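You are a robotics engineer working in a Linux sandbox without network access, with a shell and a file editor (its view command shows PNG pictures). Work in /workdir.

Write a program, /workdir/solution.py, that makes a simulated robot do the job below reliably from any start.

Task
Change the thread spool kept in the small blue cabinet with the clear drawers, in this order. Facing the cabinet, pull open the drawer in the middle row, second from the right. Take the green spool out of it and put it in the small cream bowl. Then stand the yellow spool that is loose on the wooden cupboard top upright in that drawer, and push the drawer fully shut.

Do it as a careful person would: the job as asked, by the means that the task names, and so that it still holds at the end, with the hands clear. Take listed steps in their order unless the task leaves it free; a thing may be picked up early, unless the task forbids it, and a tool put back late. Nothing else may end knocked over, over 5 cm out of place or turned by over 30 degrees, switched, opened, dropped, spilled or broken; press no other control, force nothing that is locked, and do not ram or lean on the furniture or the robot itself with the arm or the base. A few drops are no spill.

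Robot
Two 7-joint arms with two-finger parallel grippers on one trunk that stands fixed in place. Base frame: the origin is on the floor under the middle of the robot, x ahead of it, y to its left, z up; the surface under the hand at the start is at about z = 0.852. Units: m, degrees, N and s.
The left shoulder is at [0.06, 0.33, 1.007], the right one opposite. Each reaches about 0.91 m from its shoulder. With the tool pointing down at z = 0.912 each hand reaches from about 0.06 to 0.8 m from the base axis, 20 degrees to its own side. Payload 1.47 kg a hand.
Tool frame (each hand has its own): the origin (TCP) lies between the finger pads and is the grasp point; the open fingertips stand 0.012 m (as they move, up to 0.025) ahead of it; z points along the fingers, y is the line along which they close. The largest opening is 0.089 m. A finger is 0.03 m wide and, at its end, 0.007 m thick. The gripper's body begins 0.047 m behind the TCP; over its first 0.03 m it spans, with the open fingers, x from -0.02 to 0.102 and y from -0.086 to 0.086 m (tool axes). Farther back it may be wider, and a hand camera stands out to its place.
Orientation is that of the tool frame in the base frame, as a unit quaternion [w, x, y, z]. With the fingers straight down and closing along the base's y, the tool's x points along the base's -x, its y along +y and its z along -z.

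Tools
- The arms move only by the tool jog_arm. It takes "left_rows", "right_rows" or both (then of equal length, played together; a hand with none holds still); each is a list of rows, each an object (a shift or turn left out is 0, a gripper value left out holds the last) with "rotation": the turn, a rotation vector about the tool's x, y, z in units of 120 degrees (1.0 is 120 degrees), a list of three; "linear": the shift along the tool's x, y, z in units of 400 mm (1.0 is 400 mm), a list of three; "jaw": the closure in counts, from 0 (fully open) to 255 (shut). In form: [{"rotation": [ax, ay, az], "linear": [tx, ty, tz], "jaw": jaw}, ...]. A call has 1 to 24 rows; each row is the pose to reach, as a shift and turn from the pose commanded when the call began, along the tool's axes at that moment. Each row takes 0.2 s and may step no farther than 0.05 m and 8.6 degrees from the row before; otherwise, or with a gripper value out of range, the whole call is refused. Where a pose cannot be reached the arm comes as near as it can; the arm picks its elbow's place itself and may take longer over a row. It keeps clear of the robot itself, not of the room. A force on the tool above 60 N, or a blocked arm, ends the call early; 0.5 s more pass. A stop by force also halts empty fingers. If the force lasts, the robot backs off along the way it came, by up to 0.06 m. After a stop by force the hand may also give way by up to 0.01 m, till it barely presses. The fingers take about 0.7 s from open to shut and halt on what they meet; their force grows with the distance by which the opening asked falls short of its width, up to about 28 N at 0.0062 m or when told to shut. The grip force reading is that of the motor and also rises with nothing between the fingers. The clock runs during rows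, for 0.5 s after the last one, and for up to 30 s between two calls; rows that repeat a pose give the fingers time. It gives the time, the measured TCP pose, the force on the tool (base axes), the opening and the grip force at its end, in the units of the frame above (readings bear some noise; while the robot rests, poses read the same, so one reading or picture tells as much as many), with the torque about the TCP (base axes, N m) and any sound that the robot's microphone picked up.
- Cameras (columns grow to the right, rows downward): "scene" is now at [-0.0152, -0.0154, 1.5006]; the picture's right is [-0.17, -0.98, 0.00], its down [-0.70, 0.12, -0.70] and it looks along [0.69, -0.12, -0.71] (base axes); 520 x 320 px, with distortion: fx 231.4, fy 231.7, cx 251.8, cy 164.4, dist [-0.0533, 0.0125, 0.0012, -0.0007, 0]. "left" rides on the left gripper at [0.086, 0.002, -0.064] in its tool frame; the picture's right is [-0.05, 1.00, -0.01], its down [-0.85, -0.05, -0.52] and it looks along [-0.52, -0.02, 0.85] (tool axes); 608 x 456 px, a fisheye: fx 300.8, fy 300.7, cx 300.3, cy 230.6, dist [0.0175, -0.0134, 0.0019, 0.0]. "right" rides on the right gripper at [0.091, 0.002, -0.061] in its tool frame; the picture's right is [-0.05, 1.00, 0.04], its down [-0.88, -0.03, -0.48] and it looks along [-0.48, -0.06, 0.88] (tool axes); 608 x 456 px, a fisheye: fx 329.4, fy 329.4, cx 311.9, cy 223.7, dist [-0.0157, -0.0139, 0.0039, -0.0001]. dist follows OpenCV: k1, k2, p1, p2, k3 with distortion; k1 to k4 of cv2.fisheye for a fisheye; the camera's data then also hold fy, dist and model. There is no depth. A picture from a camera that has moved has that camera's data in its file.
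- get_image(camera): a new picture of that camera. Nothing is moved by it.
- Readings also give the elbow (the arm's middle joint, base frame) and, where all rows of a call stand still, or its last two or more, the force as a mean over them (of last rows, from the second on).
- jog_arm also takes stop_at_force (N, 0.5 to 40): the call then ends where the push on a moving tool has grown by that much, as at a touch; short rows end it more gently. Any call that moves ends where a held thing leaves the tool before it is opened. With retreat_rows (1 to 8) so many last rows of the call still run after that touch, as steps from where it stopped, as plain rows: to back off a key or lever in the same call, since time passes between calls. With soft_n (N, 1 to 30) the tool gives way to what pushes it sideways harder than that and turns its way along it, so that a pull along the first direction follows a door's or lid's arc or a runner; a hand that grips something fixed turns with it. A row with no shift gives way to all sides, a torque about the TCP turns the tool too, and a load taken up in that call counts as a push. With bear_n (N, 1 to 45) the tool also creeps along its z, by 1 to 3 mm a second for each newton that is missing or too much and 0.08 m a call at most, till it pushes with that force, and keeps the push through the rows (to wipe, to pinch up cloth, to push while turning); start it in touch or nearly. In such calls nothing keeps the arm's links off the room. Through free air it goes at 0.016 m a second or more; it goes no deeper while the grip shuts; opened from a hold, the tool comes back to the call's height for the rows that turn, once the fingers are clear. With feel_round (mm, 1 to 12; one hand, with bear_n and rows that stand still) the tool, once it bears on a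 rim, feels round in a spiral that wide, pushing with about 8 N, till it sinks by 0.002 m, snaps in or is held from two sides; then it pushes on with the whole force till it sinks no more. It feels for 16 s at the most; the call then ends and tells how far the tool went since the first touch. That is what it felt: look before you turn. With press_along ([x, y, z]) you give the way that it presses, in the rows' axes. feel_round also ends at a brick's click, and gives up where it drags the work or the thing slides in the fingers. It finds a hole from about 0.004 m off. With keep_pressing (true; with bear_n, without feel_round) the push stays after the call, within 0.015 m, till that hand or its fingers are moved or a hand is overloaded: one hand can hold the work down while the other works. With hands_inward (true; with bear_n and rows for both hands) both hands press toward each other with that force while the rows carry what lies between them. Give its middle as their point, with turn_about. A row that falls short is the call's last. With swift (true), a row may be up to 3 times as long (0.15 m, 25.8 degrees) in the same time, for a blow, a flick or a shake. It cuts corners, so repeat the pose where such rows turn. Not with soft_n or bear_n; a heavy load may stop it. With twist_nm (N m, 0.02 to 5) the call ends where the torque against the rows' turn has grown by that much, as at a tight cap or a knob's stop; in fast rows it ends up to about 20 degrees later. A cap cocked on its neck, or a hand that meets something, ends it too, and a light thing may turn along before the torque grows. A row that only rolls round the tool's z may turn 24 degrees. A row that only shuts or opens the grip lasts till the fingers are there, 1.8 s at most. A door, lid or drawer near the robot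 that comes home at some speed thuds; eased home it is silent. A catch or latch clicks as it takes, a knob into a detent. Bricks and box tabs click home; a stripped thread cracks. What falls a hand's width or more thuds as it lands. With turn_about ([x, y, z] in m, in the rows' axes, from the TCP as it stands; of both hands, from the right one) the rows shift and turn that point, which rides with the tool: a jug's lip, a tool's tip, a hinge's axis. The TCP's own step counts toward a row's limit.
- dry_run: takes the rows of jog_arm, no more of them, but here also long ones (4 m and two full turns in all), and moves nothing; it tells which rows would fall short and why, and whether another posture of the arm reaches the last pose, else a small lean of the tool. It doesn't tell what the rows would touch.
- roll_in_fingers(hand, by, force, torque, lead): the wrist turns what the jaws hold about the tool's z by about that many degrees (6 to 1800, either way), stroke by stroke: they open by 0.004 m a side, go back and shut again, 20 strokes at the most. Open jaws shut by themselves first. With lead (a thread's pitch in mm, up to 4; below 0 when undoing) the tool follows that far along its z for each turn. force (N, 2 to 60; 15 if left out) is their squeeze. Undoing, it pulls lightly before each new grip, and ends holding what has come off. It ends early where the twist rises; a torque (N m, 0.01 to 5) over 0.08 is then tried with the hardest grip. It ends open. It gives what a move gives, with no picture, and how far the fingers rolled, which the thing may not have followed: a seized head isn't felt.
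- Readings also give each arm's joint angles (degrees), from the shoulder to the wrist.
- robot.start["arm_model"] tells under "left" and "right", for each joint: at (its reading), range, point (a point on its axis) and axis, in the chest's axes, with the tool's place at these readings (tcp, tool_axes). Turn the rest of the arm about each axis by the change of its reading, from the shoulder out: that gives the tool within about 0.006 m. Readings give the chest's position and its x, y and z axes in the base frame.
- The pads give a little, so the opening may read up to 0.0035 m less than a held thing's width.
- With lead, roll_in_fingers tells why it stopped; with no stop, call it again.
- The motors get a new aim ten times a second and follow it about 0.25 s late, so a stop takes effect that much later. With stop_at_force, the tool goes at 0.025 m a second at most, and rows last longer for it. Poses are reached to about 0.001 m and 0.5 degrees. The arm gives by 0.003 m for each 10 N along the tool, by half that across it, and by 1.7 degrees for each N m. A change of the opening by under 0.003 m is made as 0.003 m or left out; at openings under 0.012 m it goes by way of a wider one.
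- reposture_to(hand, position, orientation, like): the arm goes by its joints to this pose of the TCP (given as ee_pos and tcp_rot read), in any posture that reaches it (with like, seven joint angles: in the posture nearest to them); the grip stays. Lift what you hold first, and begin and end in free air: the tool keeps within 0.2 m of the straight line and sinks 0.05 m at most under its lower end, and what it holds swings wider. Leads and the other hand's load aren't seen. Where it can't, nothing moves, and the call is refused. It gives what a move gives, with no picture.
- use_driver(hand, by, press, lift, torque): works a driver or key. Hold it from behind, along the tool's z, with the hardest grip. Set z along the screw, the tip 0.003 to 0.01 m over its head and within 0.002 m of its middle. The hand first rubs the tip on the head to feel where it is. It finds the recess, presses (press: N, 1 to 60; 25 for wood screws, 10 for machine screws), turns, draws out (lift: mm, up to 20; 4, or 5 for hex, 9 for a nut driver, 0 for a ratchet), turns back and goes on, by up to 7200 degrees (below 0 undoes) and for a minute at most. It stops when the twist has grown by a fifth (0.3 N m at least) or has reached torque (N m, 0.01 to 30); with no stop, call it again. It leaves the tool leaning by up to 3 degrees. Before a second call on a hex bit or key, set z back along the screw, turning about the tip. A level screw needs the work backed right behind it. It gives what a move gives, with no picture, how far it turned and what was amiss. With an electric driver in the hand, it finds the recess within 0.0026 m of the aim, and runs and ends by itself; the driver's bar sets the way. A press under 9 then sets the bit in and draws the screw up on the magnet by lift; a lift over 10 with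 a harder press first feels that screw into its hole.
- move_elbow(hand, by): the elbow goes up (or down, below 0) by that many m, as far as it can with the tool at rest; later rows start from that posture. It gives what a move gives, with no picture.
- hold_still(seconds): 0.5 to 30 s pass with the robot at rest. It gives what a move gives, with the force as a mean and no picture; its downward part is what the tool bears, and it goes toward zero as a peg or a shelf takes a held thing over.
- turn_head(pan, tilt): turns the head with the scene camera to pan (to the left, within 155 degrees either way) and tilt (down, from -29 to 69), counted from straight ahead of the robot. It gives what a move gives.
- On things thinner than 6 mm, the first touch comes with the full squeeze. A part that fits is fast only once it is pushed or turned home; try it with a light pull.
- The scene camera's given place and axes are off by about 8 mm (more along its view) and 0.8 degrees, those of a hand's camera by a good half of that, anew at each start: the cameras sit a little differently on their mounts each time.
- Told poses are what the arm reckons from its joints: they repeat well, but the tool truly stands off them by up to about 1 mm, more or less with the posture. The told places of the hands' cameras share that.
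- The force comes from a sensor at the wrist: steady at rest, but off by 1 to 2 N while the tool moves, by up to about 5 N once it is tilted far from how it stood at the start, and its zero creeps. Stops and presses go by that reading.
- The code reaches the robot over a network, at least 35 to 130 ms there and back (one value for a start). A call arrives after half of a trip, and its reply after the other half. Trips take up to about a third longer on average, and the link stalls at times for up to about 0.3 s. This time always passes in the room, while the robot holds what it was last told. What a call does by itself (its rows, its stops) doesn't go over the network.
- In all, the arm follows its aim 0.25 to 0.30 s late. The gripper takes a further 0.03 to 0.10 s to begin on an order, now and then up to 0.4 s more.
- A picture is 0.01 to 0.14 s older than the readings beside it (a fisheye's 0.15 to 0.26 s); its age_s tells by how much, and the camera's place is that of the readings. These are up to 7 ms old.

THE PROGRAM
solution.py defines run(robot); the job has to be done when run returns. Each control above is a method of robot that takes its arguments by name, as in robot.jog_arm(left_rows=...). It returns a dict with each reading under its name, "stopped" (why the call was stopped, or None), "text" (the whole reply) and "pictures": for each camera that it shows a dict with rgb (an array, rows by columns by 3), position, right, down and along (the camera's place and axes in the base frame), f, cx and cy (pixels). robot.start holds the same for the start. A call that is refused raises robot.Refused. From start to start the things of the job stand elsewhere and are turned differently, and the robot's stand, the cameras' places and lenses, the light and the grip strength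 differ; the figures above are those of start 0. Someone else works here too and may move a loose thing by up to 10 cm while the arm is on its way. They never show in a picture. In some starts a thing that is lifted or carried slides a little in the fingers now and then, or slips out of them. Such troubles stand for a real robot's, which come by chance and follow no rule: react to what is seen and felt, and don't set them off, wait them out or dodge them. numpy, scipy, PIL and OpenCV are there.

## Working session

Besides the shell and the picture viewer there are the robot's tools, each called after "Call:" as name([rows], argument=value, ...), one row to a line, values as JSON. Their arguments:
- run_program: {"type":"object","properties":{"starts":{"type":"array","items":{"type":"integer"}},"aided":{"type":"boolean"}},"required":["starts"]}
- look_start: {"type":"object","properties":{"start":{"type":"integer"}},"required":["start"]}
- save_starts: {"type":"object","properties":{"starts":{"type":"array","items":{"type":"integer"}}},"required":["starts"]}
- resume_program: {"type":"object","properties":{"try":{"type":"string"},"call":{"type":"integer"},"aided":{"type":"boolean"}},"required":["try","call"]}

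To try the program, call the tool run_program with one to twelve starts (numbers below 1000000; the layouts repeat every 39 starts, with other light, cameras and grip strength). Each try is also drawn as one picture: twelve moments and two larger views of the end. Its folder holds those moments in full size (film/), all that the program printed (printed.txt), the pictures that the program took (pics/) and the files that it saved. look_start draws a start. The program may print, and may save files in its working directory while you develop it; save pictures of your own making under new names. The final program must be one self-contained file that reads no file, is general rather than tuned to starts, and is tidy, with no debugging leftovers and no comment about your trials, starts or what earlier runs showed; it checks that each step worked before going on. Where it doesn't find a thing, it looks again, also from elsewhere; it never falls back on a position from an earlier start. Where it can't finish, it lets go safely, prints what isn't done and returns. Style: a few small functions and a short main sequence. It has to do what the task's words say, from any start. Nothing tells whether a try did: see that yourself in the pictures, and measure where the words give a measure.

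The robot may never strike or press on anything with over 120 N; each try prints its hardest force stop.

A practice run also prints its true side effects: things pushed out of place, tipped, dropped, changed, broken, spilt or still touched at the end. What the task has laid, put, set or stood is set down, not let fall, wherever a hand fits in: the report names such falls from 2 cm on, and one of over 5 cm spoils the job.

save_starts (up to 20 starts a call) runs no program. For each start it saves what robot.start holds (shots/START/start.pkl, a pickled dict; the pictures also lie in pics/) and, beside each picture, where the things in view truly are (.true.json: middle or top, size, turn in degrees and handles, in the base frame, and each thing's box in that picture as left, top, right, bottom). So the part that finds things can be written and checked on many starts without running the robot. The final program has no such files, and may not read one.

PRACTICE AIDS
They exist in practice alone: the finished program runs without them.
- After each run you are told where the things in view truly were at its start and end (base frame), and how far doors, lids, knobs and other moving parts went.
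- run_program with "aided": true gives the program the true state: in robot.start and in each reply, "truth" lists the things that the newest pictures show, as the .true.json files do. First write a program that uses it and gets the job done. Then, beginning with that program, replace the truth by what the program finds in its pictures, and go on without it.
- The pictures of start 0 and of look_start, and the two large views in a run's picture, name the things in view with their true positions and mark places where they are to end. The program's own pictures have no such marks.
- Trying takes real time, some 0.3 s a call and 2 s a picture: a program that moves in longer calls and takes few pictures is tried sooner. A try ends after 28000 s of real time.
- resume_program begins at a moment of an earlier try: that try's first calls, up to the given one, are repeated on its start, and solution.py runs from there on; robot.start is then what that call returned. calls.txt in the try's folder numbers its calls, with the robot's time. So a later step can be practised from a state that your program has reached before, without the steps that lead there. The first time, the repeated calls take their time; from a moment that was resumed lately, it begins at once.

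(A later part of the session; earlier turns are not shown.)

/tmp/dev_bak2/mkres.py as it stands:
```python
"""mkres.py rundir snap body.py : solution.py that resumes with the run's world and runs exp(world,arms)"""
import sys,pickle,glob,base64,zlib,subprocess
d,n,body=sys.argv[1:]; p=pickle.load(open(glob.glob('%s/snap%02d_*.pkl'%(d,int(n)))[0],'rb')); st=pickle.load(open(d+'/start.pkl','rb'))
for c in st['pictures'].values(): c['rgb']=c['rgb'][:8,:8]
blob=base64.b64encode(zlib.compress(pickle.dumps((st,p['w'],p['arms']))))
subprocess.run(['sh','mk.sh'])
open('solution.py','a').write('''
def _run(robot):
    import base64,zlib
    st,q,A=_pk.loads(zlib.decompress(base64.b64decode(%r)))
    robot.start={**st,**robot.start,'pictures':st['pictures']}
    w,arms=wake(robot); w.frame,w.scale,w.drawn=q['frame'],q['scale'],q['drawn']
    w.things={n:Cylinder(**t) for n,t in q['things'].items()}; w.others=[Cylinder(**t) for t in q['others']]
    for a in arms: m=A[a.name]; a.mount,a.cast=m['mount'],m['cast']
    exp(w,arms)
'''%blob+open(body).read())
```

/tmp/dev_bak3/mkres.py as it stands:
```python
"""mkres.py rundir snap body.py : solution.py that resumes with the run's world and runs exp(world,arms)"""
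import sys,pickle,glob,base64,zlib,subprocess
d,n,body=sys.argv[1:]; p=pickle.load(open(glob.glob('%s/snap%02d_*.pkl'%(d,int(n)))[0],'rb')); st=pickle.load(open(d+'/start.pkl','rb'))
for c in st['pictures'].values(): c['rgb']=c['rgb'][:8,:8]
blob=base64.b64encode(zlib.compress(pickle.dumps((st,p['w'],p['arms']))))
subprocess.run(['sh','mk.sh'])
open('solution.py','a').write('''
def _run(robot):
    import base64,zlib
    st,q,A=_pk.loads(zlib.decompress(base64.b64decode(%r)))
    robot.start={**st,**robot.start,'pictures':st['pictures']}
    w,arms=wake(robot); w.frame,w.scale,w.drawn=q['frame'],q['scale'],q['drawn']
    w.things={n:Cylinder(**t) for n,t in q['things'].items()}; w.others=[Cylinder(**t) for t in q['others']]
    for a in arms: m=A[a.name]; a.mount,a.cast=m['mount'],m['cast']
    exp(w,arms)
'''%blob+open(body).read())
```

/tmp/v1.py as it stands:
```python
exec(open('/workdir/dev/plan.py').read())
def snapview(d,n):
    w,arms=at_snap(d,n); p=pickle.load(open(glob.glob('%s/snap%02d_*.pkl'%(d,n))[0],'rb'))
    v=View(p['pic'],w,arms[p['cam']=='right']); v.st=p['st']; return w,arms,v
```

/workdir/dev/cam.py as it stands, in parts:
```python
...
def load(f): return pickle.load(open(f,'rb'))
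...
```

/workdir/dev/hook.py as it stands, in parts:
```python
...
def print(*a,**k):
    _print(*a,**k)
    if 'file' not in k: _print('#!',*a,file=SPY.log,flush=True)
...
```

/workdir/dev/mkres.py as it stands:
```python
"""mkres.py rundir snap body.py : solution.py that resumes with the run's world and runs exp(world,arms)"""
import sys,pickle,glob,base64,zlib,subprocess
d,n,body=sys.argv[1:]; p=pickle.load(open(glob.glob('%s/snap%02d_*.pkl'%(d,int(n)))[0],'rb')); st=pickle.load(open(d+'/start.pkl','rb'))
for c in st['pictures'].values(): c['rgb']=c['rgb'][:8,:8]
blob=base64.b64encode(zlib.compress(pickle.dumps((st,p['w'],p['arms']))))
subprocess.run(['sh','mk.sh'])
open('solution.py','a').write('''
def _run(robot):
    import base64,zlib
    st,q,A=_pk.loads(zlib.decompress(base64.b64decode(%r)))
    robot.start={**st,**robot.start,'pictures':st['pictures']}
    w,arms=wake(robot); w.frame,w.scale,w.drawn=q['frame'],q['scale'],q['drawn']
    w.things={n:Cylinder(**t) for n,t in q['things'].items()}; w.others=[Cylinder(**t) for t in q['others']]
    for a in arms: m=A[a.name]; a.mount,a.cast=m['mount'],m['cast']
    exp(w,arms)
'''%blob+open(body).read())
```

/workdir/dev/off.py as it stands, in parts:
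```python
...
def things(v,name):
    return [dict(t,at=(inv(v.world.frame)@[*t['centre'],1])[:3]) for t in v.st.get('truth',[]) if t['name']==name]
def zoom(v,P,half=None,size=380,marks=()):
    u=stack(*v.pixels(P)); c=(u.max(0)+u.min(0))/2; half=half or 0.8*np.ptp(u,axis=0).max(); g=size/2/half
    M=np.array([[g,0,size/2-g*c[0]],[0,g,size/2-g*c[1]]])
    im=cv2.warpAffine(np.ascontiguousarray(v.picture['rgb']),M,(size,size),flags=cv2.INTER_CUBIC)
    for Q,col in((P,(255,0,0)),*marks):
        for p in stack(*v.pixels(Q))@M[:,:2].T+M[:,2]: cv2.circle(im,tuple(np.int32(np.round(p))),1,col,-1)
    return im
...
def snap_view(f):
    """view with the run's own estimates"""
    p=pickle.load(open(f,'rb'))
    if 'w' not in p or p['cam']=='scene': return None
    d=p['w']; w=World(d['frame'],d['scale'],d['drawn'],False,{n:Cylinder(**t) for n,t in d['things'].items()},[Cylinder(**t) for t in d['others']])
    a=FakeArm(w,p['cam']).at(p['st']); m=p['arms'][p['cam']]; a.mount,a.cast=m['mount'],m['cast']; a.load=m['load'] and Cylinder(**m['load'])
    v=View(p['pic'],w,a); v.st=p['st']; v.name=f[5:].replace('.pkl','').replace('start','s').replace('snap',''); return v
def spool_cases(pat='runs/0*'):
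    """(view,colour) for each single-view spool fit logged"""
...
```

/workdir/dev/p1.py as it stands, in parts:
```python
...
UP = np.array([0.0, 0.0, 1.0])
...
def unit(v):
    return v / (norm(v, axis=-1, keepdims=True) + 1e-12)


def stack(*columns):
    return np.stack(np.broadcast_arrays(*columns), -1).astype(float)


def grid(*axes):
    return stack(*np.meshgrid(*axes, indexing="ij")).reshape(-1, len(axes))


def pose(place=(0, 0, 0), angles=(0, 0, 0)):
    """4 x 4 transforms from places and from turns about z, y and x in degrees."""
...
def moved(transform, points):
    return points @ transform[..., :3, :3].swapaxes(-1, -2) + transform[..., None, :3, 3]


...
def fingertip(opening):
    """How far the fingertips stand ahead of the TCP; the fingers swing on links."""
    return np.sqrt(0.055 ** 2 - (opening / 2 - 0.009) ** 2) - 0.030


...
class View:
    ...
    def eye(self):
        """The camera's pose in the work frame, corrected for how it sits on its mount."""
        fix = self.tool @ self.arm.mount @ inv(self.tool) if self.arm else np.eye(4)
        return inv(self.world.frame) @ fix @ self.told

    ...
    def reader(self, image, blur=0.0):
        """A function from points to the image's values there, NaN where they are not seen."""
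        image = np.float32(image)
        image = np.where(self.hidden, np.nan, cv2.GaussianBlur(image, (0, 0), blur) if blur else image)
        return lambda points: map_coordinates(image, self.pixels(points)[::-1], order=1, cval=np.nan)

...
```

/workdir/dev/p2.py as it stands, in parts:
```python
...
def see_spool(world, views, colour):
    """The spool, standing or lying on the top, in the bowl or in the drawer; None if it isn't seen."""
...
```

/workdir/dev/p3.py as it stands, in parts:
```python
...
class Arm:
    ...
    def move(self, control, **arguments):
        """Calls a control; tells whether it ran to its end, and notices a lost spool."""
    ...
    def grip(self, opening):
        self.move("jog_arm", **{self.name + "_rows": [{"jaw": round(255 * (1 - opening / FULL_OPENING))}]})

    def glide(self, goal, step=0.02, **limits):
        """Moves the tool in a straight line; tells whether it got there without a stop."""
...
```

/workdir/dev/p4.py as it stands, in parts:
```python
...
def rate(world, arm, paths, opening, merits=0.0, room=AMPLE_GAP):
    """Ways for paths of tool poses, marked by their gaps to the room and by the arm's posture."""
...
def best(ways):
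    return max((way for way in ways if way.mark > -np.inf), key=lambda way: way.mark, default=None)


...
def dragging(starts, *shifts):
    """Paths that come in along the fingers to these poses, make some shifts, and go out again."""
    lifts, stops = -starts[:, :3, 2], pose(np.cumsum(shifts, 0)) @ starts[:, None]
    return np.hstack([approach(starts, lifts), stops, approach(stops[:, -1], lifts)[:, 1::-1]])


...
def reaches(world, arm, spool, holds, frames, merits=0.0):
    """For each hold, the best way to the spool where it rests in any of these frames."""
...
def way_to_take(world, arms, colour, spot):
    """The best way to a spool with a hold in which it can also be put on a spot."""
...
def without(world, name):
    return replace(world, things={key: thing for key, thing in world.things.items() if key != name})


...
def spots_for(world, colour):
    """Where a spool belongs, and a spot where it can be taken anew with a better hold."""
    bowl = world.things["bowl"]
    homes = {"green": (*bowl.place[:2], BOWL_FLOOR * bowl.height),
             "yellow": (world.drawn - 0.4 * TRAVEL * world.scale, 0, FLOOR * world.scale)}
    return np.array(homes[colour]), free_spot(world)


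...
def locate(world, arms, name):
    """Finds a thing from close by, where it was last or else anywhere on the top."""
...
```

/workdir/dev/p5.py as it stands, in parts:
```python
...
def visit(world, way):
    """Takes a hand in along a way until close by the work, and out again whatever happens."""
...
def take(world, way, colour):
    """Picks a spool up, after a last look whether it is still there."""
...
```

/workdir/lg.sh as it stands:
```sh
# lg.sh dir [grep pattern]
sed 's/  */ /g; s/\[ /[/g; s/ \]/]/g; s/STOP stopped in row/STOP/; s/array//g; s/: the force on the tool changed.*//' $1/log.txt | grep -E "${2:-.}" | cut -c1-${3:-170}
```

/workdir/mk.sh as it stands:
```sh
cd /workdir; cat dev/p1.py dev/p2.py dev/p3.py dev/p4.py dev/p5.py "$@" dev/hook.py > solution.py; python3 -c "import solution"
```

```bash
cd /workdir && sh lg.sh runs/035_start97 'SNAP|see yellow' 100 | sed 's/# see yellow 1 q 0//; s/err.*\]//' | paste - - | head -12; cat > /tmp/v2.py <<'E'
exec(open('/tmp/v1.py').read())
ims=[]
for n in (1,9,4,10):
    v=snap_view(glob.glob('runs/035_start97/snap%02d_*'%n)[0]); t=min(things(v,'thread spool'),key=lambda t:-t['at'][2]); print(t)
    ims.append(zoom(v,t['at'][None],half=70,size=300))
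cv2.imwrite('/tmp/o.png',np.hstack(ims)[...,::-1])
E
python3 /tmp/v2.py | cut -c1-250
```

```text
5 SNAP 0 right	 [77.9 1.5 103.7 14.6 44.7] True  0
11 SNAP 1 left	 [79.1 0.2 104. 14.1 45.3] True  0
23 SNAP 2 right	 [40.9 -5.9 95.8 15.8 14.5 44.9] False  90
26 SNAP 3 right	# see yellow 2 q 0 [41.1 -5.7 95.9 16. 14.6 45.1] False  90
29 SNAP 4 right	 [41. -5.8 95.9 18.2 14.6 45.6] False  90
34 SNAP 5 right	 [42.1 -6.2 96.1 15.8 14.8 46.] False  90
44 SNAP 6 right	54 SNAP 7 right
 [210.3 258.7 22.3 14.8 44.6] True  180	61 SNAP 8 left
 [212. 256.4 22.2 13.8 44.4] True  180	69 SNAP 9 left
79 SNAP 10 right	 [76.7 2.1 103.8 14.5 44.9] True  180
82 SNAP 11 right	 [76.7 1.8 103.8 14.5 45.] True  180
88 SNAP 12 left	 [78.8 0.8 104. 14. 45.4] True  180
{'name': 'thread spool', 'centre': [0.522, 0.161, 0.932], 'size': [0.029, 0.029, 0.045], 'yaw': 61.0, 'tilt': 0, 'foot_top_z': [0.91, 0.955], 'at': array([0.077, 0.001, 0.102])}
{'name': 'thread spool', 'centre': [0.522, 0.16, 0.988], 'size': [0.029, 0.029, 0.045], 'yaw': 120.0, 'tilt': 179, 'foot_top_z': [0.965, 1.011], 'at': array([0.077, 0.002, 0.158])}
{'name': 'thread spool', 'centre': [0.56, 0.167, 0.925], 'size': [0.029, 0.029, 0.045], 'yaw': 103.0, 'tilt': 90, 'foot_top_z': [0.905, 0.944], 'at': array([ 0.04 , -0.007,  0.095])}
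{'name': 'thread spool', 'centre': [0.523, 0.16, 0.932], 'size': [0.029, 0.029, 0.045], 'yaw': 120.0, 'tilt': 180, 'foot_top_z': [0.91, 0.955], 'at': array([0.076, 0.002, 0.102])}
```

View /tmp/o.png

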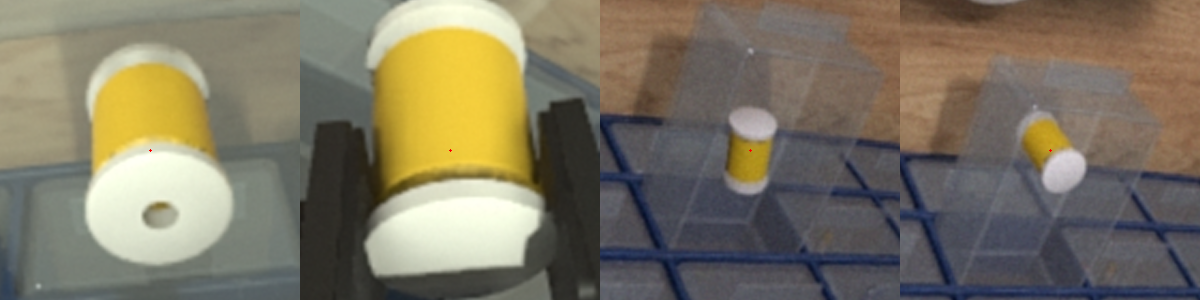

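```bash
cd /workdir && printf 'def run(robot):\n    robot.hold_still(seconds=1)\n' > solution.py
```

```text
(no output)
```

Call:
resume_program(try="035_start97", call=191)

```text
start 97: the program ran to its end; ended at 329 s after 1 calls; force stops 0; side effects: thread spool tipped; picture: runs/036_start97/film.png
truly, at the start (base frame, m): middle third trimmings cabinet drawer middle [0.653, 0.156, 0.925], slid to 0.0256 (shut 0.0, open 0.13); thread spool middle [0.652, 0.168, 0.932], turned -16.0 degrees; small bowl middle [0.397, 0.122, 0.853], turned -108.0 degrees; thread spool middle [0.592, -0.08, 0.851], turned 47.0 degrees; middle third trimmings cabinet drawer inside top [0.654, 0.156, 0.91], turned -92.0 degrees; button middle [0.634, 0.032, 0.982], turned 108.0 degrees; dial middle [0.488, -0.043, 0.877], turned to 0.0 degrees (shut 0.0, open 355.0); top right trimmings cabinet drawer middle [0.674, 0.049, 0.995], slid to 0.0 (shut 0.0, open 0.13); drying timer middle [0.488, -0.043, 0.846], turned -92.0 degrees; button middle [0.637, 0.04, 0.912], turned -39.0 degrees; middle right trimmings cabinet drawer middle [0.674, 0.049, 0.925], slid to 0.0 (shut 0.0, open 0.13); button middle [0.664, 0.058, 0.912], turned -58.0 degrees; button middle [0.654, 0.138, 0.982], turned -60.0 degrees; button middle [0.615, 0.038, 0.842], turned -85.0 degrees; top third trimmings cabinet drawer middle [0.678, 0.155, 0.995], slid to 0.0 (shut 0.0, open 0.13); water bottle cap middle [0.62, -0.372, 1.028], turned -92.0 degrees
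truly, at the end (base frame, m): middle third trimmings cabinet drawer middle [0.552, 0.16, 0.925], slid to 0.1266 (shut 0.0, open 0.13); thread spool middle [0.399, 0.122, 0.858], turned -38.0 degrees; small bowl middle [0.397, 0.122, 0.853], turned -108.0 degrees; thread spool middle [0.523, 0.16, 0.932], turned 120.0 degrees; middle third trimmings cabinet drawer inside top [0.554, 0.16, 0.91], turned -92.0 degrees; dial middle [0.488, -0.043, 0.877], turned to 0.0 degrees (shut 0.0, open 355.0); button middle [0.634, 0.032, 0.982], turned 108.0 degrees; top right trimmings cabinet drawer middle [0.674, 0.049, 0.995], slid to 0.0 (shut 0.0, open 0.13); button middle [0.672, 0.031, 0.982], turned 173.0 degrees; drying timer middle [0.488, -0.043, 0.846], turned -92.0 degrees; button middle [0.637, 0.04, 0.912], turned -39.0 degrees; button middle [0.654, 0.138, 0.982], turned -60.0 degrees; water bottle cap middle [0.62, -0.372, 1.028], turned -92.0 degrees; middle right trimmings cabinet drawer middle [0.674, 0.049, 0.925], slid to 0.0 (shut 0.0, open 0.13); button middle [0.664, 0.058, 0.912], turned -58.0 degrees; top third trimmings cabinet drawer middle [0.678, 0.155, 0.995], slid to 0.0 (shut 0.0, open 0.13)
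truly, parts that move: middle third trimmings cabinet drawer slides from 0 (shut) to 130 (open) mm: 25.6 at the start, 25.6 to 129.4 on the way, 126.6 at the end; dial turns from 0 (shut) to 355 (open) degrees: 0 at the start, 0 to 0 on the way, 0 at the end; top right trimmings cabinet drawer slides from 0 (shut) to 130 (open) mm: 0 at the start, 0 to 0 on the way, 0 at the end; middle right trimmings cabinet drawer slides from 0 (shut) to 130 (open) mm: 0 at the start, 0 to 0 on the way, 0 at the end; top third trimmings cabinet drawer slides from 0 (shut) to 130 (open) mm: 0 at the start, 0 to 0 on the way, 0 at the end; top second trimmings cabinet drawer slides from 0 (shut) to 130 (open) mm: 0 at the start, 0 to 0 on the way, 0 at the end; bottom third trimmings cabinet drawer slides from 0 (shut) to 130 (open) mm: 0 at the start, 0 to 0 on the way, 0 at the end; bottom right trimmings cabinet drawer slides from 0 (shut) to 130 (open) mm: 0 at the start, 0 to 0 on the way, 0 at the end
```

```bash
cd /workdir && for d in runs/01[3-8]* runs/02[458]* runs/034*; do x=$(sh lg.sh $d '^# see green' 200| tail -1 | grep -v ' 0$' | sed 's/q \[[^]]*\]//' | cut -c1-100); [ -n "$x" ] && echo "$d $x $(wc -l < $d/calls.txt) $(tail -2 $d/printed.txt | head -1 | cut -c1-30)"; done; ls runs/018_start37 | grep -v snap
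```

```text
runs/014_start5 # see green 1  [65.7 -3.3 88.7 13.3 42.1] False err [2.3 1.1 1.3 0.3 0.1] 90 230 Not done: put the green spool 
calls.txt
film
film.png
log.txt
pics
printed.txt
solution.py
start.pkl
```

```bash
cd /workdir && cat > /tmp/b4.py <<'E'
def exp(w,arms):
    arms[0].move('hold_still',seconds=0.5)
    sp=locate(w,arms,'green'); way=way_to_take(w,arms,'green',spots_for(w,'green')[0]); take(w,way,'green'); a=way.arm
    spot=spots_for(w,'green')[0]; turn,tilt=grid(range(0,360,15),[-70,70]).T
    way=reaches(w,a,a.load,inv(a.load.pose)[None],pose(spot+.032*UP,stack(turn,tilt,0)))[0]
    with visit(w,way) as (_,end):
        a.glide(end,stop_at_force=3); a.load=None; a.grip(.04)
    locate(w,arms,'green')
E
python3 dev/mkres.py runs/034_start97 22 /tmp/b4.py
```

```text
(no output)
```

Call:
resume_program(try="034_start97", call=109, aided=true)

```text
start 97: the program crashed; ended at 213 s after 17 calls; force stops 0; side effects: thread spool is still touched; picture: runs/037_start97/film.png
truly, at the start (base frame, m): middle third trimmings cabinet drawer middle [0.653, 0.156, 0.925], slid to 0.0256 (shut 0.0, open 0.13); thread spool middle [0.652, 0.168, 0.932], turned -16.0 degrees; small bowl middle [0.397, 0.122, 0.853], turned -108.0 degrees; thread spool middle [0.592, -0.08, 0.851], turned 47.0 degrees; middle third trimmings cabinet drawer inside top [0.654, 0.156, 0.91], turned -92.0 degrees; button middle [0.634, 0.032, 0.982], turned 108.0 degrees; dial middle [0.488, -0.043, 0.877], turned to 0.0 degrees (shut 0.0, open 355.0); top right trimmings cabinet drawer middle [0.674, 0.049, 0.995], slid to 0.0 (shut 0.0, open 0.13); drying timer middle [0.488, -0.043, 0.846], turned -92.0 degrees; button middle [0.637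, 0.04, 0.912], turned -39.0 degrees; middle right trimmings cabinet drawer middle [0.674, 0.049, 0.925], slid to 0.0 (shut 0.0, open 0.13); button middle [0.664, 0.058, 0.912], turned -58.0 degrees; button middle [0.654, 0.138, 0.982], turned -60.0 degrees; button middle [0.615, 0.038, 0.842], turned -85.0 degrees; top third trimmings cabinet drawer middle [0.678, 0.155, 0.995], slid to 0.0 (shut 0.0, open 0.13); water bottle cap middle [0.62, -0.372, 1.028], turned -92.0 degrees
truly, at the end (base frame, m): middle third trimmings cabinet drawer middle [0.549, 0.16, 0.925], slid to 0.1293 (shut 0.0, open 0.13); thread spool middle [0.369, 0.121, 0.999], turned -38.0 degrees; small bowl middle [0.397, 0.122, 0.853], turned -108.0 degrees; thread spool middle [0.522, 0.161, 0.932], turned 61.0 degrees; middle third trimmings cabinet drawer inside top [0.551, 0.16, 0.91], turned -92.0 degrees; dial middle [0.488, -0.043, 0.877], turned to 0.0 degrees (shut 0.0, open 355.0); drying timer middle [0.488, -0.043, 0.846], turned -92.0 degrees; button middle [0.634, 0.032, 0.982], turned 108.0 degrees; button middle [0.637, 0.04, 0.912], turned -39.0 degrees; button middle [0.633, 0.275, 0.982], turned -92.0 degrees; top third trimmings cabinet drawer middle [0.678, 0.155, 0.995], slid to 0.0 (shut 0.0, open 0.13); top right trimmings cabinet drawer middle [0.674, 0.049, 0.995], slid to 0.0 (shut 0.0, open 0.13); button middle [0.615, 0.038, 0.842], turned -85.0 degrees; button middle [0.664, 0.058, 0.912], turned -58.0 degrees; thread spool middle [0.649, 0.162, 0.863], turned -92.0 degrees; middle right trimmings cabinet drawer middle [0.674, 0.049, 0.925], slid to 0.0 (shut 0.0, open 0.13)
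truly, parts that move: middle third trimmings cabinet drawer slides from 0 (shut) to 130 (open) mm: 25.6 at the start, 25.6 to 129.3 on the way, 129.3 at the end; dial turns from 0 (shut) to 355 (open) degrees: 0 at the start, 0 to 0 on the way, 0 at the end; top right trimmings cabinet drawer slides from 0 (shut) to 130 (open) mm: 0 at the start, 0 to 0 on the way, 0 at the end; middle right trimmings cabinet drawer slides from 0 (shut) to 130 (open) mm: 0 at the start, 0 to 0 on the way, 0 at the end; top third trimmings cabinet drawer slides from 0 (shut) to 130 (open) mm: 0 at the start, 0 to 0 on the way, 0 at the end; top second trimmings cabinet drawer slides from 0 (shut) to 130 (open) mm: 0 at the start, 0 to 0 on the way, 0 at the end; bottom third trimmings cabinet drawer slides from 0 (shut) to 130 (open) mm: 0 at the start, 0 to 0 on the way, 0 at the end; bottom right trimmings cabinet drawer slides from 0 (shut) to 130 (open) mm: 0 at the start, 0 to 0 on the way, 0 at the end
cpu 4 calls 17
Traceback (most recent call last):
  File "solution.py", line 1199, in run
    try: _run(SPY)
         ~~~~^^^^^
  File "solution.py", line 1209, in _run
    exp(w,arms)
    ~~~^^^^^^^^
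  File "solution.py", line 1215, in exp
    with visit(w,way) as (_,end):
         ~~~~~^^^^^^^
  File "solution.py", line 940, in visit
    raise Setback("no arm has room to get there")
<run_path>.Setback: no arm has room to get there
```

```bash
cd /workdir && sed -i 's/\[-70,70\]/[-45,45]/; s/\.032\*UP/.034*UP/' /tmp/b4.py && python3 dev/mkres.py runs/034_start97 22 /tmp/b4.py
```

```text
(no output)
```

Call:
resume_program(try="034_start97", call=109, aided=true)

```text
start 97: the program ran to its end; ended at 247 s after 37 calls; force stops 0; side effects: none; picture: runs/038_start97/film.png
truly, at the start (base frame, m): middle third trimmings cabinet drawer middle [0.653, 0.156, 0.925], slid to 0.0256 (shut 0.0, open 0.13); thread spool middle [0.652, 0.168, 0.932], turned -16.0 degrees; small bowl middle [0.397, 0.122, 0.853], turned -108.0 degrees; thread spool middle [0.592, -0.08, 0.851], turned 47.0 degrees; middle third trimmings cabinet drawer inside top [0.654, 0.156, 0.91], turned -92.0 degrees; button middle [0.634, 0.032, 0.982], turned 108.0 degrees; dial middle [0.488, -0.043, 0.877], turned to 0.0 degrees (shut 0.0, open 355.0); top right trimmings cabinet drawer middle [0.674, 0.049, 0.995], slid to 0.0 (shut 0.0, open 0.13); drying timer middle [0.488, -0.043, 0.846], turned -92.0 degrees; button middle [0.637, 0.04, 0.912], turned -39.0 degrees; middle right trimmings cabinet drawer middle [0.674, 0.049, 0.925], slid to 0.0 (shut 0.0, open 0.13); button middle [0.664, 0.058, 0.912], turned -58.0 degrees; button middle [0.654, 0.138, 0.982], turned -60.0 degrees; button middle [0.615, 0.038, 0.842], turned -85.0 degrees; top third trimmings cabinet drawer middle [0.678, 0.155, 0.995], slid to 0.0 (shut 0.0, open 0.13); water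 bottle cap middle [0.62, -0.372, 1.028], turned -92.0 degrees
truly, at the end (base frame, m): middle third trimmings cabinet drawer middle [0.549, 0.16, 0.925], slid to 0.1293 (shut 0.0, open 0.13); thread spool middle [0.407, 0.113, 0.858], turned 103.0 degrees; small bowl middle [0.397, 0.122, 0.853], turned -108.0 degrees; thread spool middle [0.522, 0.161, 0.932], turned 61.0 degrees; middle third trimmings cabinet drawer inside top [0.551, 0.16, 0.91], turned -92.0 degrees; dial middle [0.488, -0.043, 0.877], turned to 0.0 degrees (shut 0.0, open 355.0); drying timer middle [0.488, -0.043, 0.846], turned -92.0 degrees; button middle [0.634, 0.032, 0.982], turned 108.0 degrees; button middle [0.633, 0.275, 0.982], turned -92.0 degrees; button middle [0.637, 0.381, 0.982], turned -92.0 degrees; water bottle cap middle [0.62, -0.372, 1.028], turned -92.0 degrees; button middle [0.655, 0.296, 0.982], turned -23.0 degrees; button middle [0.637, 0.04, 0.912], turned -39.0 degrees; top right trimmings cabinet drawer middle [0.674, 0.049, 0.995], slid to 0.0 (shut 0.0, open 0.13)
truly, parts that move: middle third trimmings cabinet drawer slides from 0 (shut) to 130 (open) mm: 25.6 at the start, 25.6 to 129.3 on the way, 129.3 at the end; dial turns from 0 (shut) to 355 (open) degrees: 0 at the start, 0 to 0 on the way, 0 at the end; top right trimmings cabinet drawer slides from 0 (shut) to 130 (open) mm: 0 at the start, 0 to 0 on the way, 0 at the end; middle right trimmings cabinet drawer slides from 0 (shut) to 130 (open) mm: 0 at the start, 0 to 0 on the way, 0 at the end; top third trimmings cabinet drawer slides from 0 (shut) to 130 (open) mm: 0 at the start, 0 to 0 on the way, 0 at the end; top second trimmings cabinet drawer slides from 0 (shut) to 130 (open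) mm: 0 at the start, 0 to 0 on the way, 0 at the end; bottom third trimmings cabinet drawer slides from 0 (shut) to 130 (open) mm: 0 at the start, 0 to 0 on the way, 0 at the end; bottom right trimmings cabinet drawer slides from 0 (shut) to 130 (open) mm: 0 at the start, 0 to 0 on the way, 0 at the end
cpu 8 calls 37
```

```bash
cd /workdir && sh lg.sh runs/038_start97 'see green' 140; python3 - <<'E'
import glob,json,collections
c=collections.Counter()
for s in range(39):
    seen={}
    for f in glob.glob(f'/workdir/shots/{s}/pics/*.true.json'):
        T=json.load(open(f)); T=T if isinstance(T,list) else T.get('things',T)
        for t in T:
            if t['name']=='thread spool': seen[tuple(t['centre'])]=t['tilt']
    c.update(seen.values())
print(c)
E
```

```text
# see green 1 q 0 [199.6 48.7 32.6 14.6 44.8] True err [1.2 3.5 4.3 0.1 -0.2] 0
# see green 1 q 0 [201.4 44.1 32.5 14. 44.5] True err [3.1 -1.1 4.1 -0.5 -0.5] 0
# see green 1 q 0 None None
# see green 1 q 0 [191.5 54.9 31.9 14.7 43.4] True err [1.6 1.1 3.6 0.2 -1.6] 0
# see green 2 q 0 [191.4 55.4 31.7 14.6 43.] True err [1.5 1.6 3.4 0.1 -2.] 0
# see green 1 q 0 [189.8 53.7 31. 15.2 41.6] True err [-0.1 -0.2 2.7 0.7 -3.4] 0
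Counter({0: 64})
```

```bash
cd /workdir && cat > /tmp/b4.py <<'E'
def exp(w,arms):
    arms[0].move('hold_still',seconds=0.5)
    sp=locate(w,arms,'green'); turn,pitch=grid(range(-90,91,30),[0,15]).T
    paths=dragging(pose(sp.place+(0,-.03,.012),stack(turn,pitch,180))@pose((0,0,-fingertip(0))),(0,.045,0))
    way=best(x for a in arms for x in rate(without(w,'green'),a,paths,.001,-abs(turn)/10))
    with visit(w,way) as (a,start):
        for p in way.poses[2:5]: a.glide(p,stop_at_force=4)
    locate(w,arms,'green')
E
python3 dev/mkres.py runs/034_start97 22 /tmp/b4.py
```

```text
(no output)
```

Call:
resume_program(try="034_start97", call=109, aided=true)

```text
start 97: the program ran to its end; ended at 219 s after 21 calls; force stops 0; side effects: none; picture: runs/039_start97/film.png
truly, at the start (base frame, m): middle third trimmings cabinet drawer middle [0.653, 0.156, 0.925], slid to 0.0256 (shut 0.0, open 0.13); thread spool middle [0.652, 0.168, 0.932], turned -16.0 degrees; small bowl middle [0.397, 0.122, 0.853], turned -108.0 degrees; thread spool middle [0.592, -0.08, 0.851], turned 47.0 degrees; middle third trimmings cabinet drawer inside top [0.654, 0.156, 0.91], turned -92.0 degrees; button middle [0.634, 0.032, 0.982], turned 108.0 degrees; dial middle [0.488, -0.043, 0.877], turned to 0.0 degrees (shut 0.0, open 355.0); top right trimmings cabinet drawer middle [0.674, 0.049, 0.995], slid to 0.0 (shut 0.0, open 0.13); drying timer middle [0.488, -0.043, 0.846], turned -92.0 degrees; button middle [0.637, 0.04, 0.912], turned -39.0 degrees; middle right trimmings cabinet drawer middle [0.674, 0.049, 0.925], slid to 0.0 (shut 0.0, open 0.13); button middle [0.664, 0.058, 0.912], turned -58.0 degrees; button middle [0.654, 0.138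, 0.982], turned -60.0 degrees; button middle [0.615, 0.038, 0.842], turned -85.0 degrees; top third trimmings cabinet drawer middle [0.678, 0.155, 0.995], slid to 0.0 (shut 0.0, open 0.13); water bottle cap middle [0.62, -0.372, 1.028], turned -92.0 degrees
truly, at the end (base frame, m): middle third trimmings cabinet drawer middle [0.549, 0.16, 0.925], slid to 0.1293 (shut 0.0, open 0.13); thread spool middle [0.397, 0.084, 0.858], turned -36.0 degrees; small bowl middle [0.396, 0.1, 0.853], turned -108.0 degrees; thread spool middle [0.522, 0.161, 0.932], turned 61.0 degrees; middle third trimmings cabinet drawer inside top [0.551, 0.16, 0.91], turned -92.0 degrees; dial middle [0.488, -0.043, 0.877], turned to 0.0 degrees (shut 0.0, open 355.0); drying timer middle [0.488, -0.043, 0.846], turned -92.0 degrees; button middle [0.634, 0.032, 0.982], turned 108.0 degrees; button middle [0.633, 0.275, 0.982], turned -92.0 degrees; button middle [0.637, 0.381, 0.982], turned -92.0 degrees; button middle [0.655, 0.296, 0.982], turned -23.0 degrees; water bottle cap middle [0.62, -0.372, 1.028], turned -92.0 degrees; button middle [0.672, 0.031, 0.982], turned 173.0 degrees
truly, parts that move: middle third trimmings cabinet drawer slides from 0 (shut) to 130 (open) mm: 25.6 at the start, 25.6 to 129.3 on the way, 129.3 at the end; dial turns from 0 (shut) to 355 (open) degrees: 0 at the start, 0 to 0 on the way, 0 at the end; top right trimmings cabinet drawer slides from 0 (shut) to 130 (open) mm: 0 at the start, 0 to 0 on the way, 0 at the end; middle right trimmings cabinet drawer slides from 0 (shut) to 130 (open) mm: 0 at the start, 0 to 0 on the way, 0 at the end; top third trimmings cabinet drawer slides from 0 (shut) to 130 (open) mm: 0 at the start, 0 to 0 on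 the way, 0 at the end; top second trimmings cabinet drawer slides from 0 (shut) to 130 (open) mm: 0 at the start, 0 to 0 on the way, 0 at the end; bottom third trimmings cabinet drawer slides from 0 (shut) to 130 (open) mm: 0 at the start, 0 to 0 on the way, 0 at the end; bottom right trimmings cabinet drawer slides from 0 (shut) to 130 (open) mm: 0 at the start, 0 to 0 on the way, 0 at the end
cpu 2 calls 21
```

```bash
cd /workdir && sh lg.sh runs/039_start97 'see green' 140
```

```text
# see green 1 q 0 [198.5 47.3 31.6 14.6 42.8] True err [0.1 2. 3.3 0.1 -2.2] 0
# see green 1 q 0 [201.4 86.5 32.5 13.9 44.6] True err [2.8 3.2 4.2 -0.6 -0.4] 0
```

```bash
cd /workdir && cat > /tmp/b4.py <<'E'
def exp(w,arms):
    arms[0].move('hold_still',seconds=0.5)
    sp=locate(w,arms,'green'); way=way_to_take(w,arms,'green',spots_for(w,'green')[0]); take(w,way,'green'); a=way.arm
    spot=spots_for(w,'green')[0]; turn,tilt,z=grid(range(0,360,15),[-90,-75,-60,60,75,90],[.035,.045,.055]).T
    way=reaches(w,a,a.load,inv(a.load.pose)[None],pose(spot+stack(0,0,z),stack(turn,tilt,0)),abs(tilt)/30-100*z)[0]
    with visit(w,way) as (_,end):
        a.glide(end,stop_at_force=3); a.load=None; a.grip(.04)
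    locate(w,arms,'green')
E
python3 dev/mkres.py runs/034_start97 22 /tmp/b4.py
```

```text
(no output)
```

Call:
resume_program(try="034_start97", call=109, aided=true)

```text
start 97: the program ran to its end; ended at 243 s after 34 calls; force stops 0; side effects: none; picture: runs/040_start97/film.png
truly, at the start (base frame, m): middle third trimmings cabinet drawer middle [0.653, 0.156, 0.925], slid to 0.0256 (shut 0.0, open 0.13); thread spool middle [0.652, 0.168, 0.932], turned -16.0 degrees; small bowl middle [0.397, 0.122, 0.853], turned -108.0 degrees; thread spool middle [0.592, -0.08, 0.851], turned 47.0 degrees; middle third trimmings cabinet drawer inside top [0.654, 0.156, 0.91], turned -92.0 degrees; button middle [0.634, 0.032, 0.982], turned 108.0 degrees; dial middle [0.488, -0.043, 0.877], turned to 0.0 degrees (shut 0.0, open 355.0); top right trimmings cabinet drawer middle [0.674, 0.049, 0.995], slid to 0.0 (shut 0.0, open 0.13); drying timer middle [0.488, -0.043, 0.846], turned -92.0 degrees; button middle [0.637, 0.04, 0.912], turned -39.0 degrees; middle right trimmings cabinet drawer middle [0.674, 0.049, 0.925], slid to 0.0 (shut 0.0, open 0.13); button middle [0.664, 0.058, 0.912], turned -58.0 degrees; button middle [0.654, 0.138, 0.982], turned -60.0 degrees; button middle [0.615, 0.038, 0.842], turned -85.0 degrees; top third trimmings cabinet drawer middle [0.678, 0.155, 0.995], slid to 0.0 (shut 0.0, open 0.13); water bottle cap middle [0.62, -0.372, 1.028], turned -92.0 degrees
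truly, at the end (base frame, m): middle third trimmings cabinet drawer middle [0.549, 0.16, 0.925], slid to 0.1293 (shut 0.0, open 0.13); thread spool middle [0.401, 0.121, 0.85], turned 31.0 degrees; small bowl middle [0.397, 0.123, 0.853], turned -108.0 degrees; thread spool middle [0.522, 0.161, 0.932], turned 61.0 degrees; middle third trimmings cabinet drawer inside top [0.551, 0.16, 0.91], turned -92.0 degrees; dial middle [0.488, -0.043, 0.877], turned to 0.0 degrees (shut 0.0, open 355.0); drying timer middle [0.488, -0.043, 0.846], turned -92.0 degrees; button middle [0.634, 0.032, 0.982], turned 108.0 degrees; button middle [0.633, 0.275, 0.982], turned -92.0 degrees; button middle [0.637, 0.381, 0.982], turned -92.0 degrees; water bottle cap middle [0.62, -0.372, 1.028], turned -92.0 degrees; button middle [0.655, 0.296, 0.982], turned -23.0 degrees; button middle [0.637, 0.04, 0.912], turned -39.0 degrees; top right trimmings cabinet drawer middle [0.674, 0.049, 0.995], slid to 0.0 (shut 0.0, open 0.13)
truly, parts that move: middle third trimmings cabinet drawer slides from 0 (shut) to 130 (open) mm: 25.6 at the start, 25.6 to 129.3 on the way, 129.3 at the end; dial turns from 0 (shut) to 355 (open) degrees: 0 at the start, 0 to 0 on the way, 0 at the end; top right trimmings cabinet drawer slides from 0 (shut) to 130 (open) mm: 0 at the start, 0 to 0 on the way, 0 at the end; middle right trimmings cabinet drawer slides from 0 (shut) to 130 (open) mm: 0 at the start, 0 to 0 on the way, 0 at the end; top third trimmings cabinet drawer slides from 0 (shut) to 130 (open) mm: 0 at the start, 0 to 0 on the way, 0 at the end; top second trimmings cabinet drawer slides from 0 (shut) to 130 (open) mm: 0 at the start, 0 to 0 on the way, 0 at the end; bottom third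 trimmings cabinet drawer slides from 0 (shut) to 130 (open) mm: 0 at the start, 0 to 0 on the way, 0 at the end; bottom right trimmings cabinet drawer slides from 0 (shut) to 130 (open) mm: 0 at the start, 0 to 0 on the way, 0 at the end
cpu 8 calls 34
```

```bash
cd /workdir && sh lg.sh runs/040_start97 'see green' 140
```

```text
# see green 1 q 0 [199.6 48.7 32.6 14.6 44.8] True err [1.2 3.5 4.3 0.1 -0.2] 0
# see green 1 q 0 [201.1 44.1 32.2 14. 44.] True err [2.7 -1.1 3.9 -0.5 -1.] 0
# see green 1 q 0 [195.9 48.3 24.7 -58.3 14.5 44.5] False err [-0.4 2.1 4.4 0. -0.5] 90
# see green 2 q 0 [196.3 49.7 25. -56.7 14.8 43.7] False err [0. 3.5 4.7 0.3 -1.3] 90
# see green 1 q 0 [197.1 49.6 24.4 -65.8 14.3 45.6] False err [0.8 3.5 4.1 -0.2 0.6] 90
```

```bash
cd /workdir && cat > /tmp/hole.py <<'E'
def see_hole(view, spool):
    """How plainly a hole shows in the end of a spool that its axis points to."""
    read, turns = view.reader(np.log(view.rgb[..., 2] + 10)), np.radians(np.arange(0, 360, 45))
    middles = grid(*[np.linspace(-0.3, 0.3, 13) * spool.radius] * 2, [spool.height / 2])
    rings = middles[:, None] + 0.45 * spool.radius * stack(np.cos(turns), np.sin(turns), 0)
    return np.max(read(moved(spool.pose, rings)).min(1) - read(moved(spool.pose, middles)))
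E
cat > /tmp/c10.py <<'E'
import sys
from multiprocessing import Pool
exec(open('/workdir/dev/off.py').read()); exec(open('/tmp/hole.py').read())
C=[x for pat in('runs/01[5-8]*','runs/02[4-8]*','runs/03[45]*') for x in spool_cases(pat) if x[1]=='yellow' and not('034_start86' in x[0] and 30<=int(x[0].split('snap')[1][:2])<89) and not('035' in x[0] and int(x[0].split('snap')[1][:2])>17)]
def one(x):
    v=snap_view(x[0]); r=see_spool(v.world,[v],x[1]); T=things(v,'thread spool')
    t=r and min(T,key=lambda t:norm(t['at']-r.place),default=None)
    return (x[0],r,t['tilt']) if t and norm(t['at']-r.place)<.01 else None
if not os.path.exists('/tmp/yfits.pkl'):
    with Pool(2) as p: pickle.dump([r for r in p.map(one,C) if r],open('/tmp/yfits.pkl','wb'))
R=[]
for f,r,tilt in pickle.load(open('/tmp/yfits.pkl','rb')):
    v=snap_view(f); fac=unit(v.eye[:3,3]-r.place)@r.axis
    if fac<0: r.pose=r.pose@pose(angles=(0,180,0))
    R.append((tilt,int(np.nan_to_num(see_hole(v,r),nan=9)*100),int(abs(fac)*100),int(norm(v.eye[:3,3]-r.place)*100),v.name))
R.sort()
print(len(R),[r[1:] for r in R if r[0]<10][:10],np.percentile([r[1] for r in R if r[0]<10],[10,50,90])); print([r[:4] for r in R if r[0]>10])
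E
python3 /tmp/c10.py
```

```text
190 [(-23, 96, 24, '018_s24/29_left'), (16, 78, 19, '018_s36/21_right'), (22, 69, 27, '025_s64/21_right'), (26, 79, 15, '024_s24/24_left'), (27, 69, 45, '035_s97/00_right'), (28, 70, 15, '018_s36/22_right'), (36, 53, 18, '025_s64/20_right'), (38, 68, 23, '025_s64/22_right'), (38, 70, 30, '034_s86/27_left'), (40, 69, 14, '028_s64/20_right')] [ 48.5  90.  139.5]
[(90, -19, 48, 27), (90, -15, 28, 18), (90, -13, 48, 19), (90, -12, 20, 18), (90, -12, 56, 45), (90, -11, 0, 24), (90, -11, 42, 18), (90, -11, 51, 24), (90, -8, 1, 28), (90, -8, 3, 28), (90, -8, 56, 45), (90, -7, 4, 28), (90, -7, 47, 60), (90, -7, 60, 45), (90, -5, 6, 28), (90, -5, 56, 45), (90, -5, 62, 57), (90, 0, 3, 28), (90, 0, 4, 28), (90, 0, 40, 24), (90, 1, 4, 28), (90, 1, 4, 28), (90, 1, 6, 28), (90, 1, 29, 18), (90, 1, 71, 16), (90, 2, 5, 15), (90, 12, 49, 19), (90, 24, 50, 42), (90, 86, 70, 15), (180, -5, 70, 45), (180, -5, 80, 16), (180, -4, 69, 45), (180, -3, 69, 45), (180, -3, 80, 16)]
```

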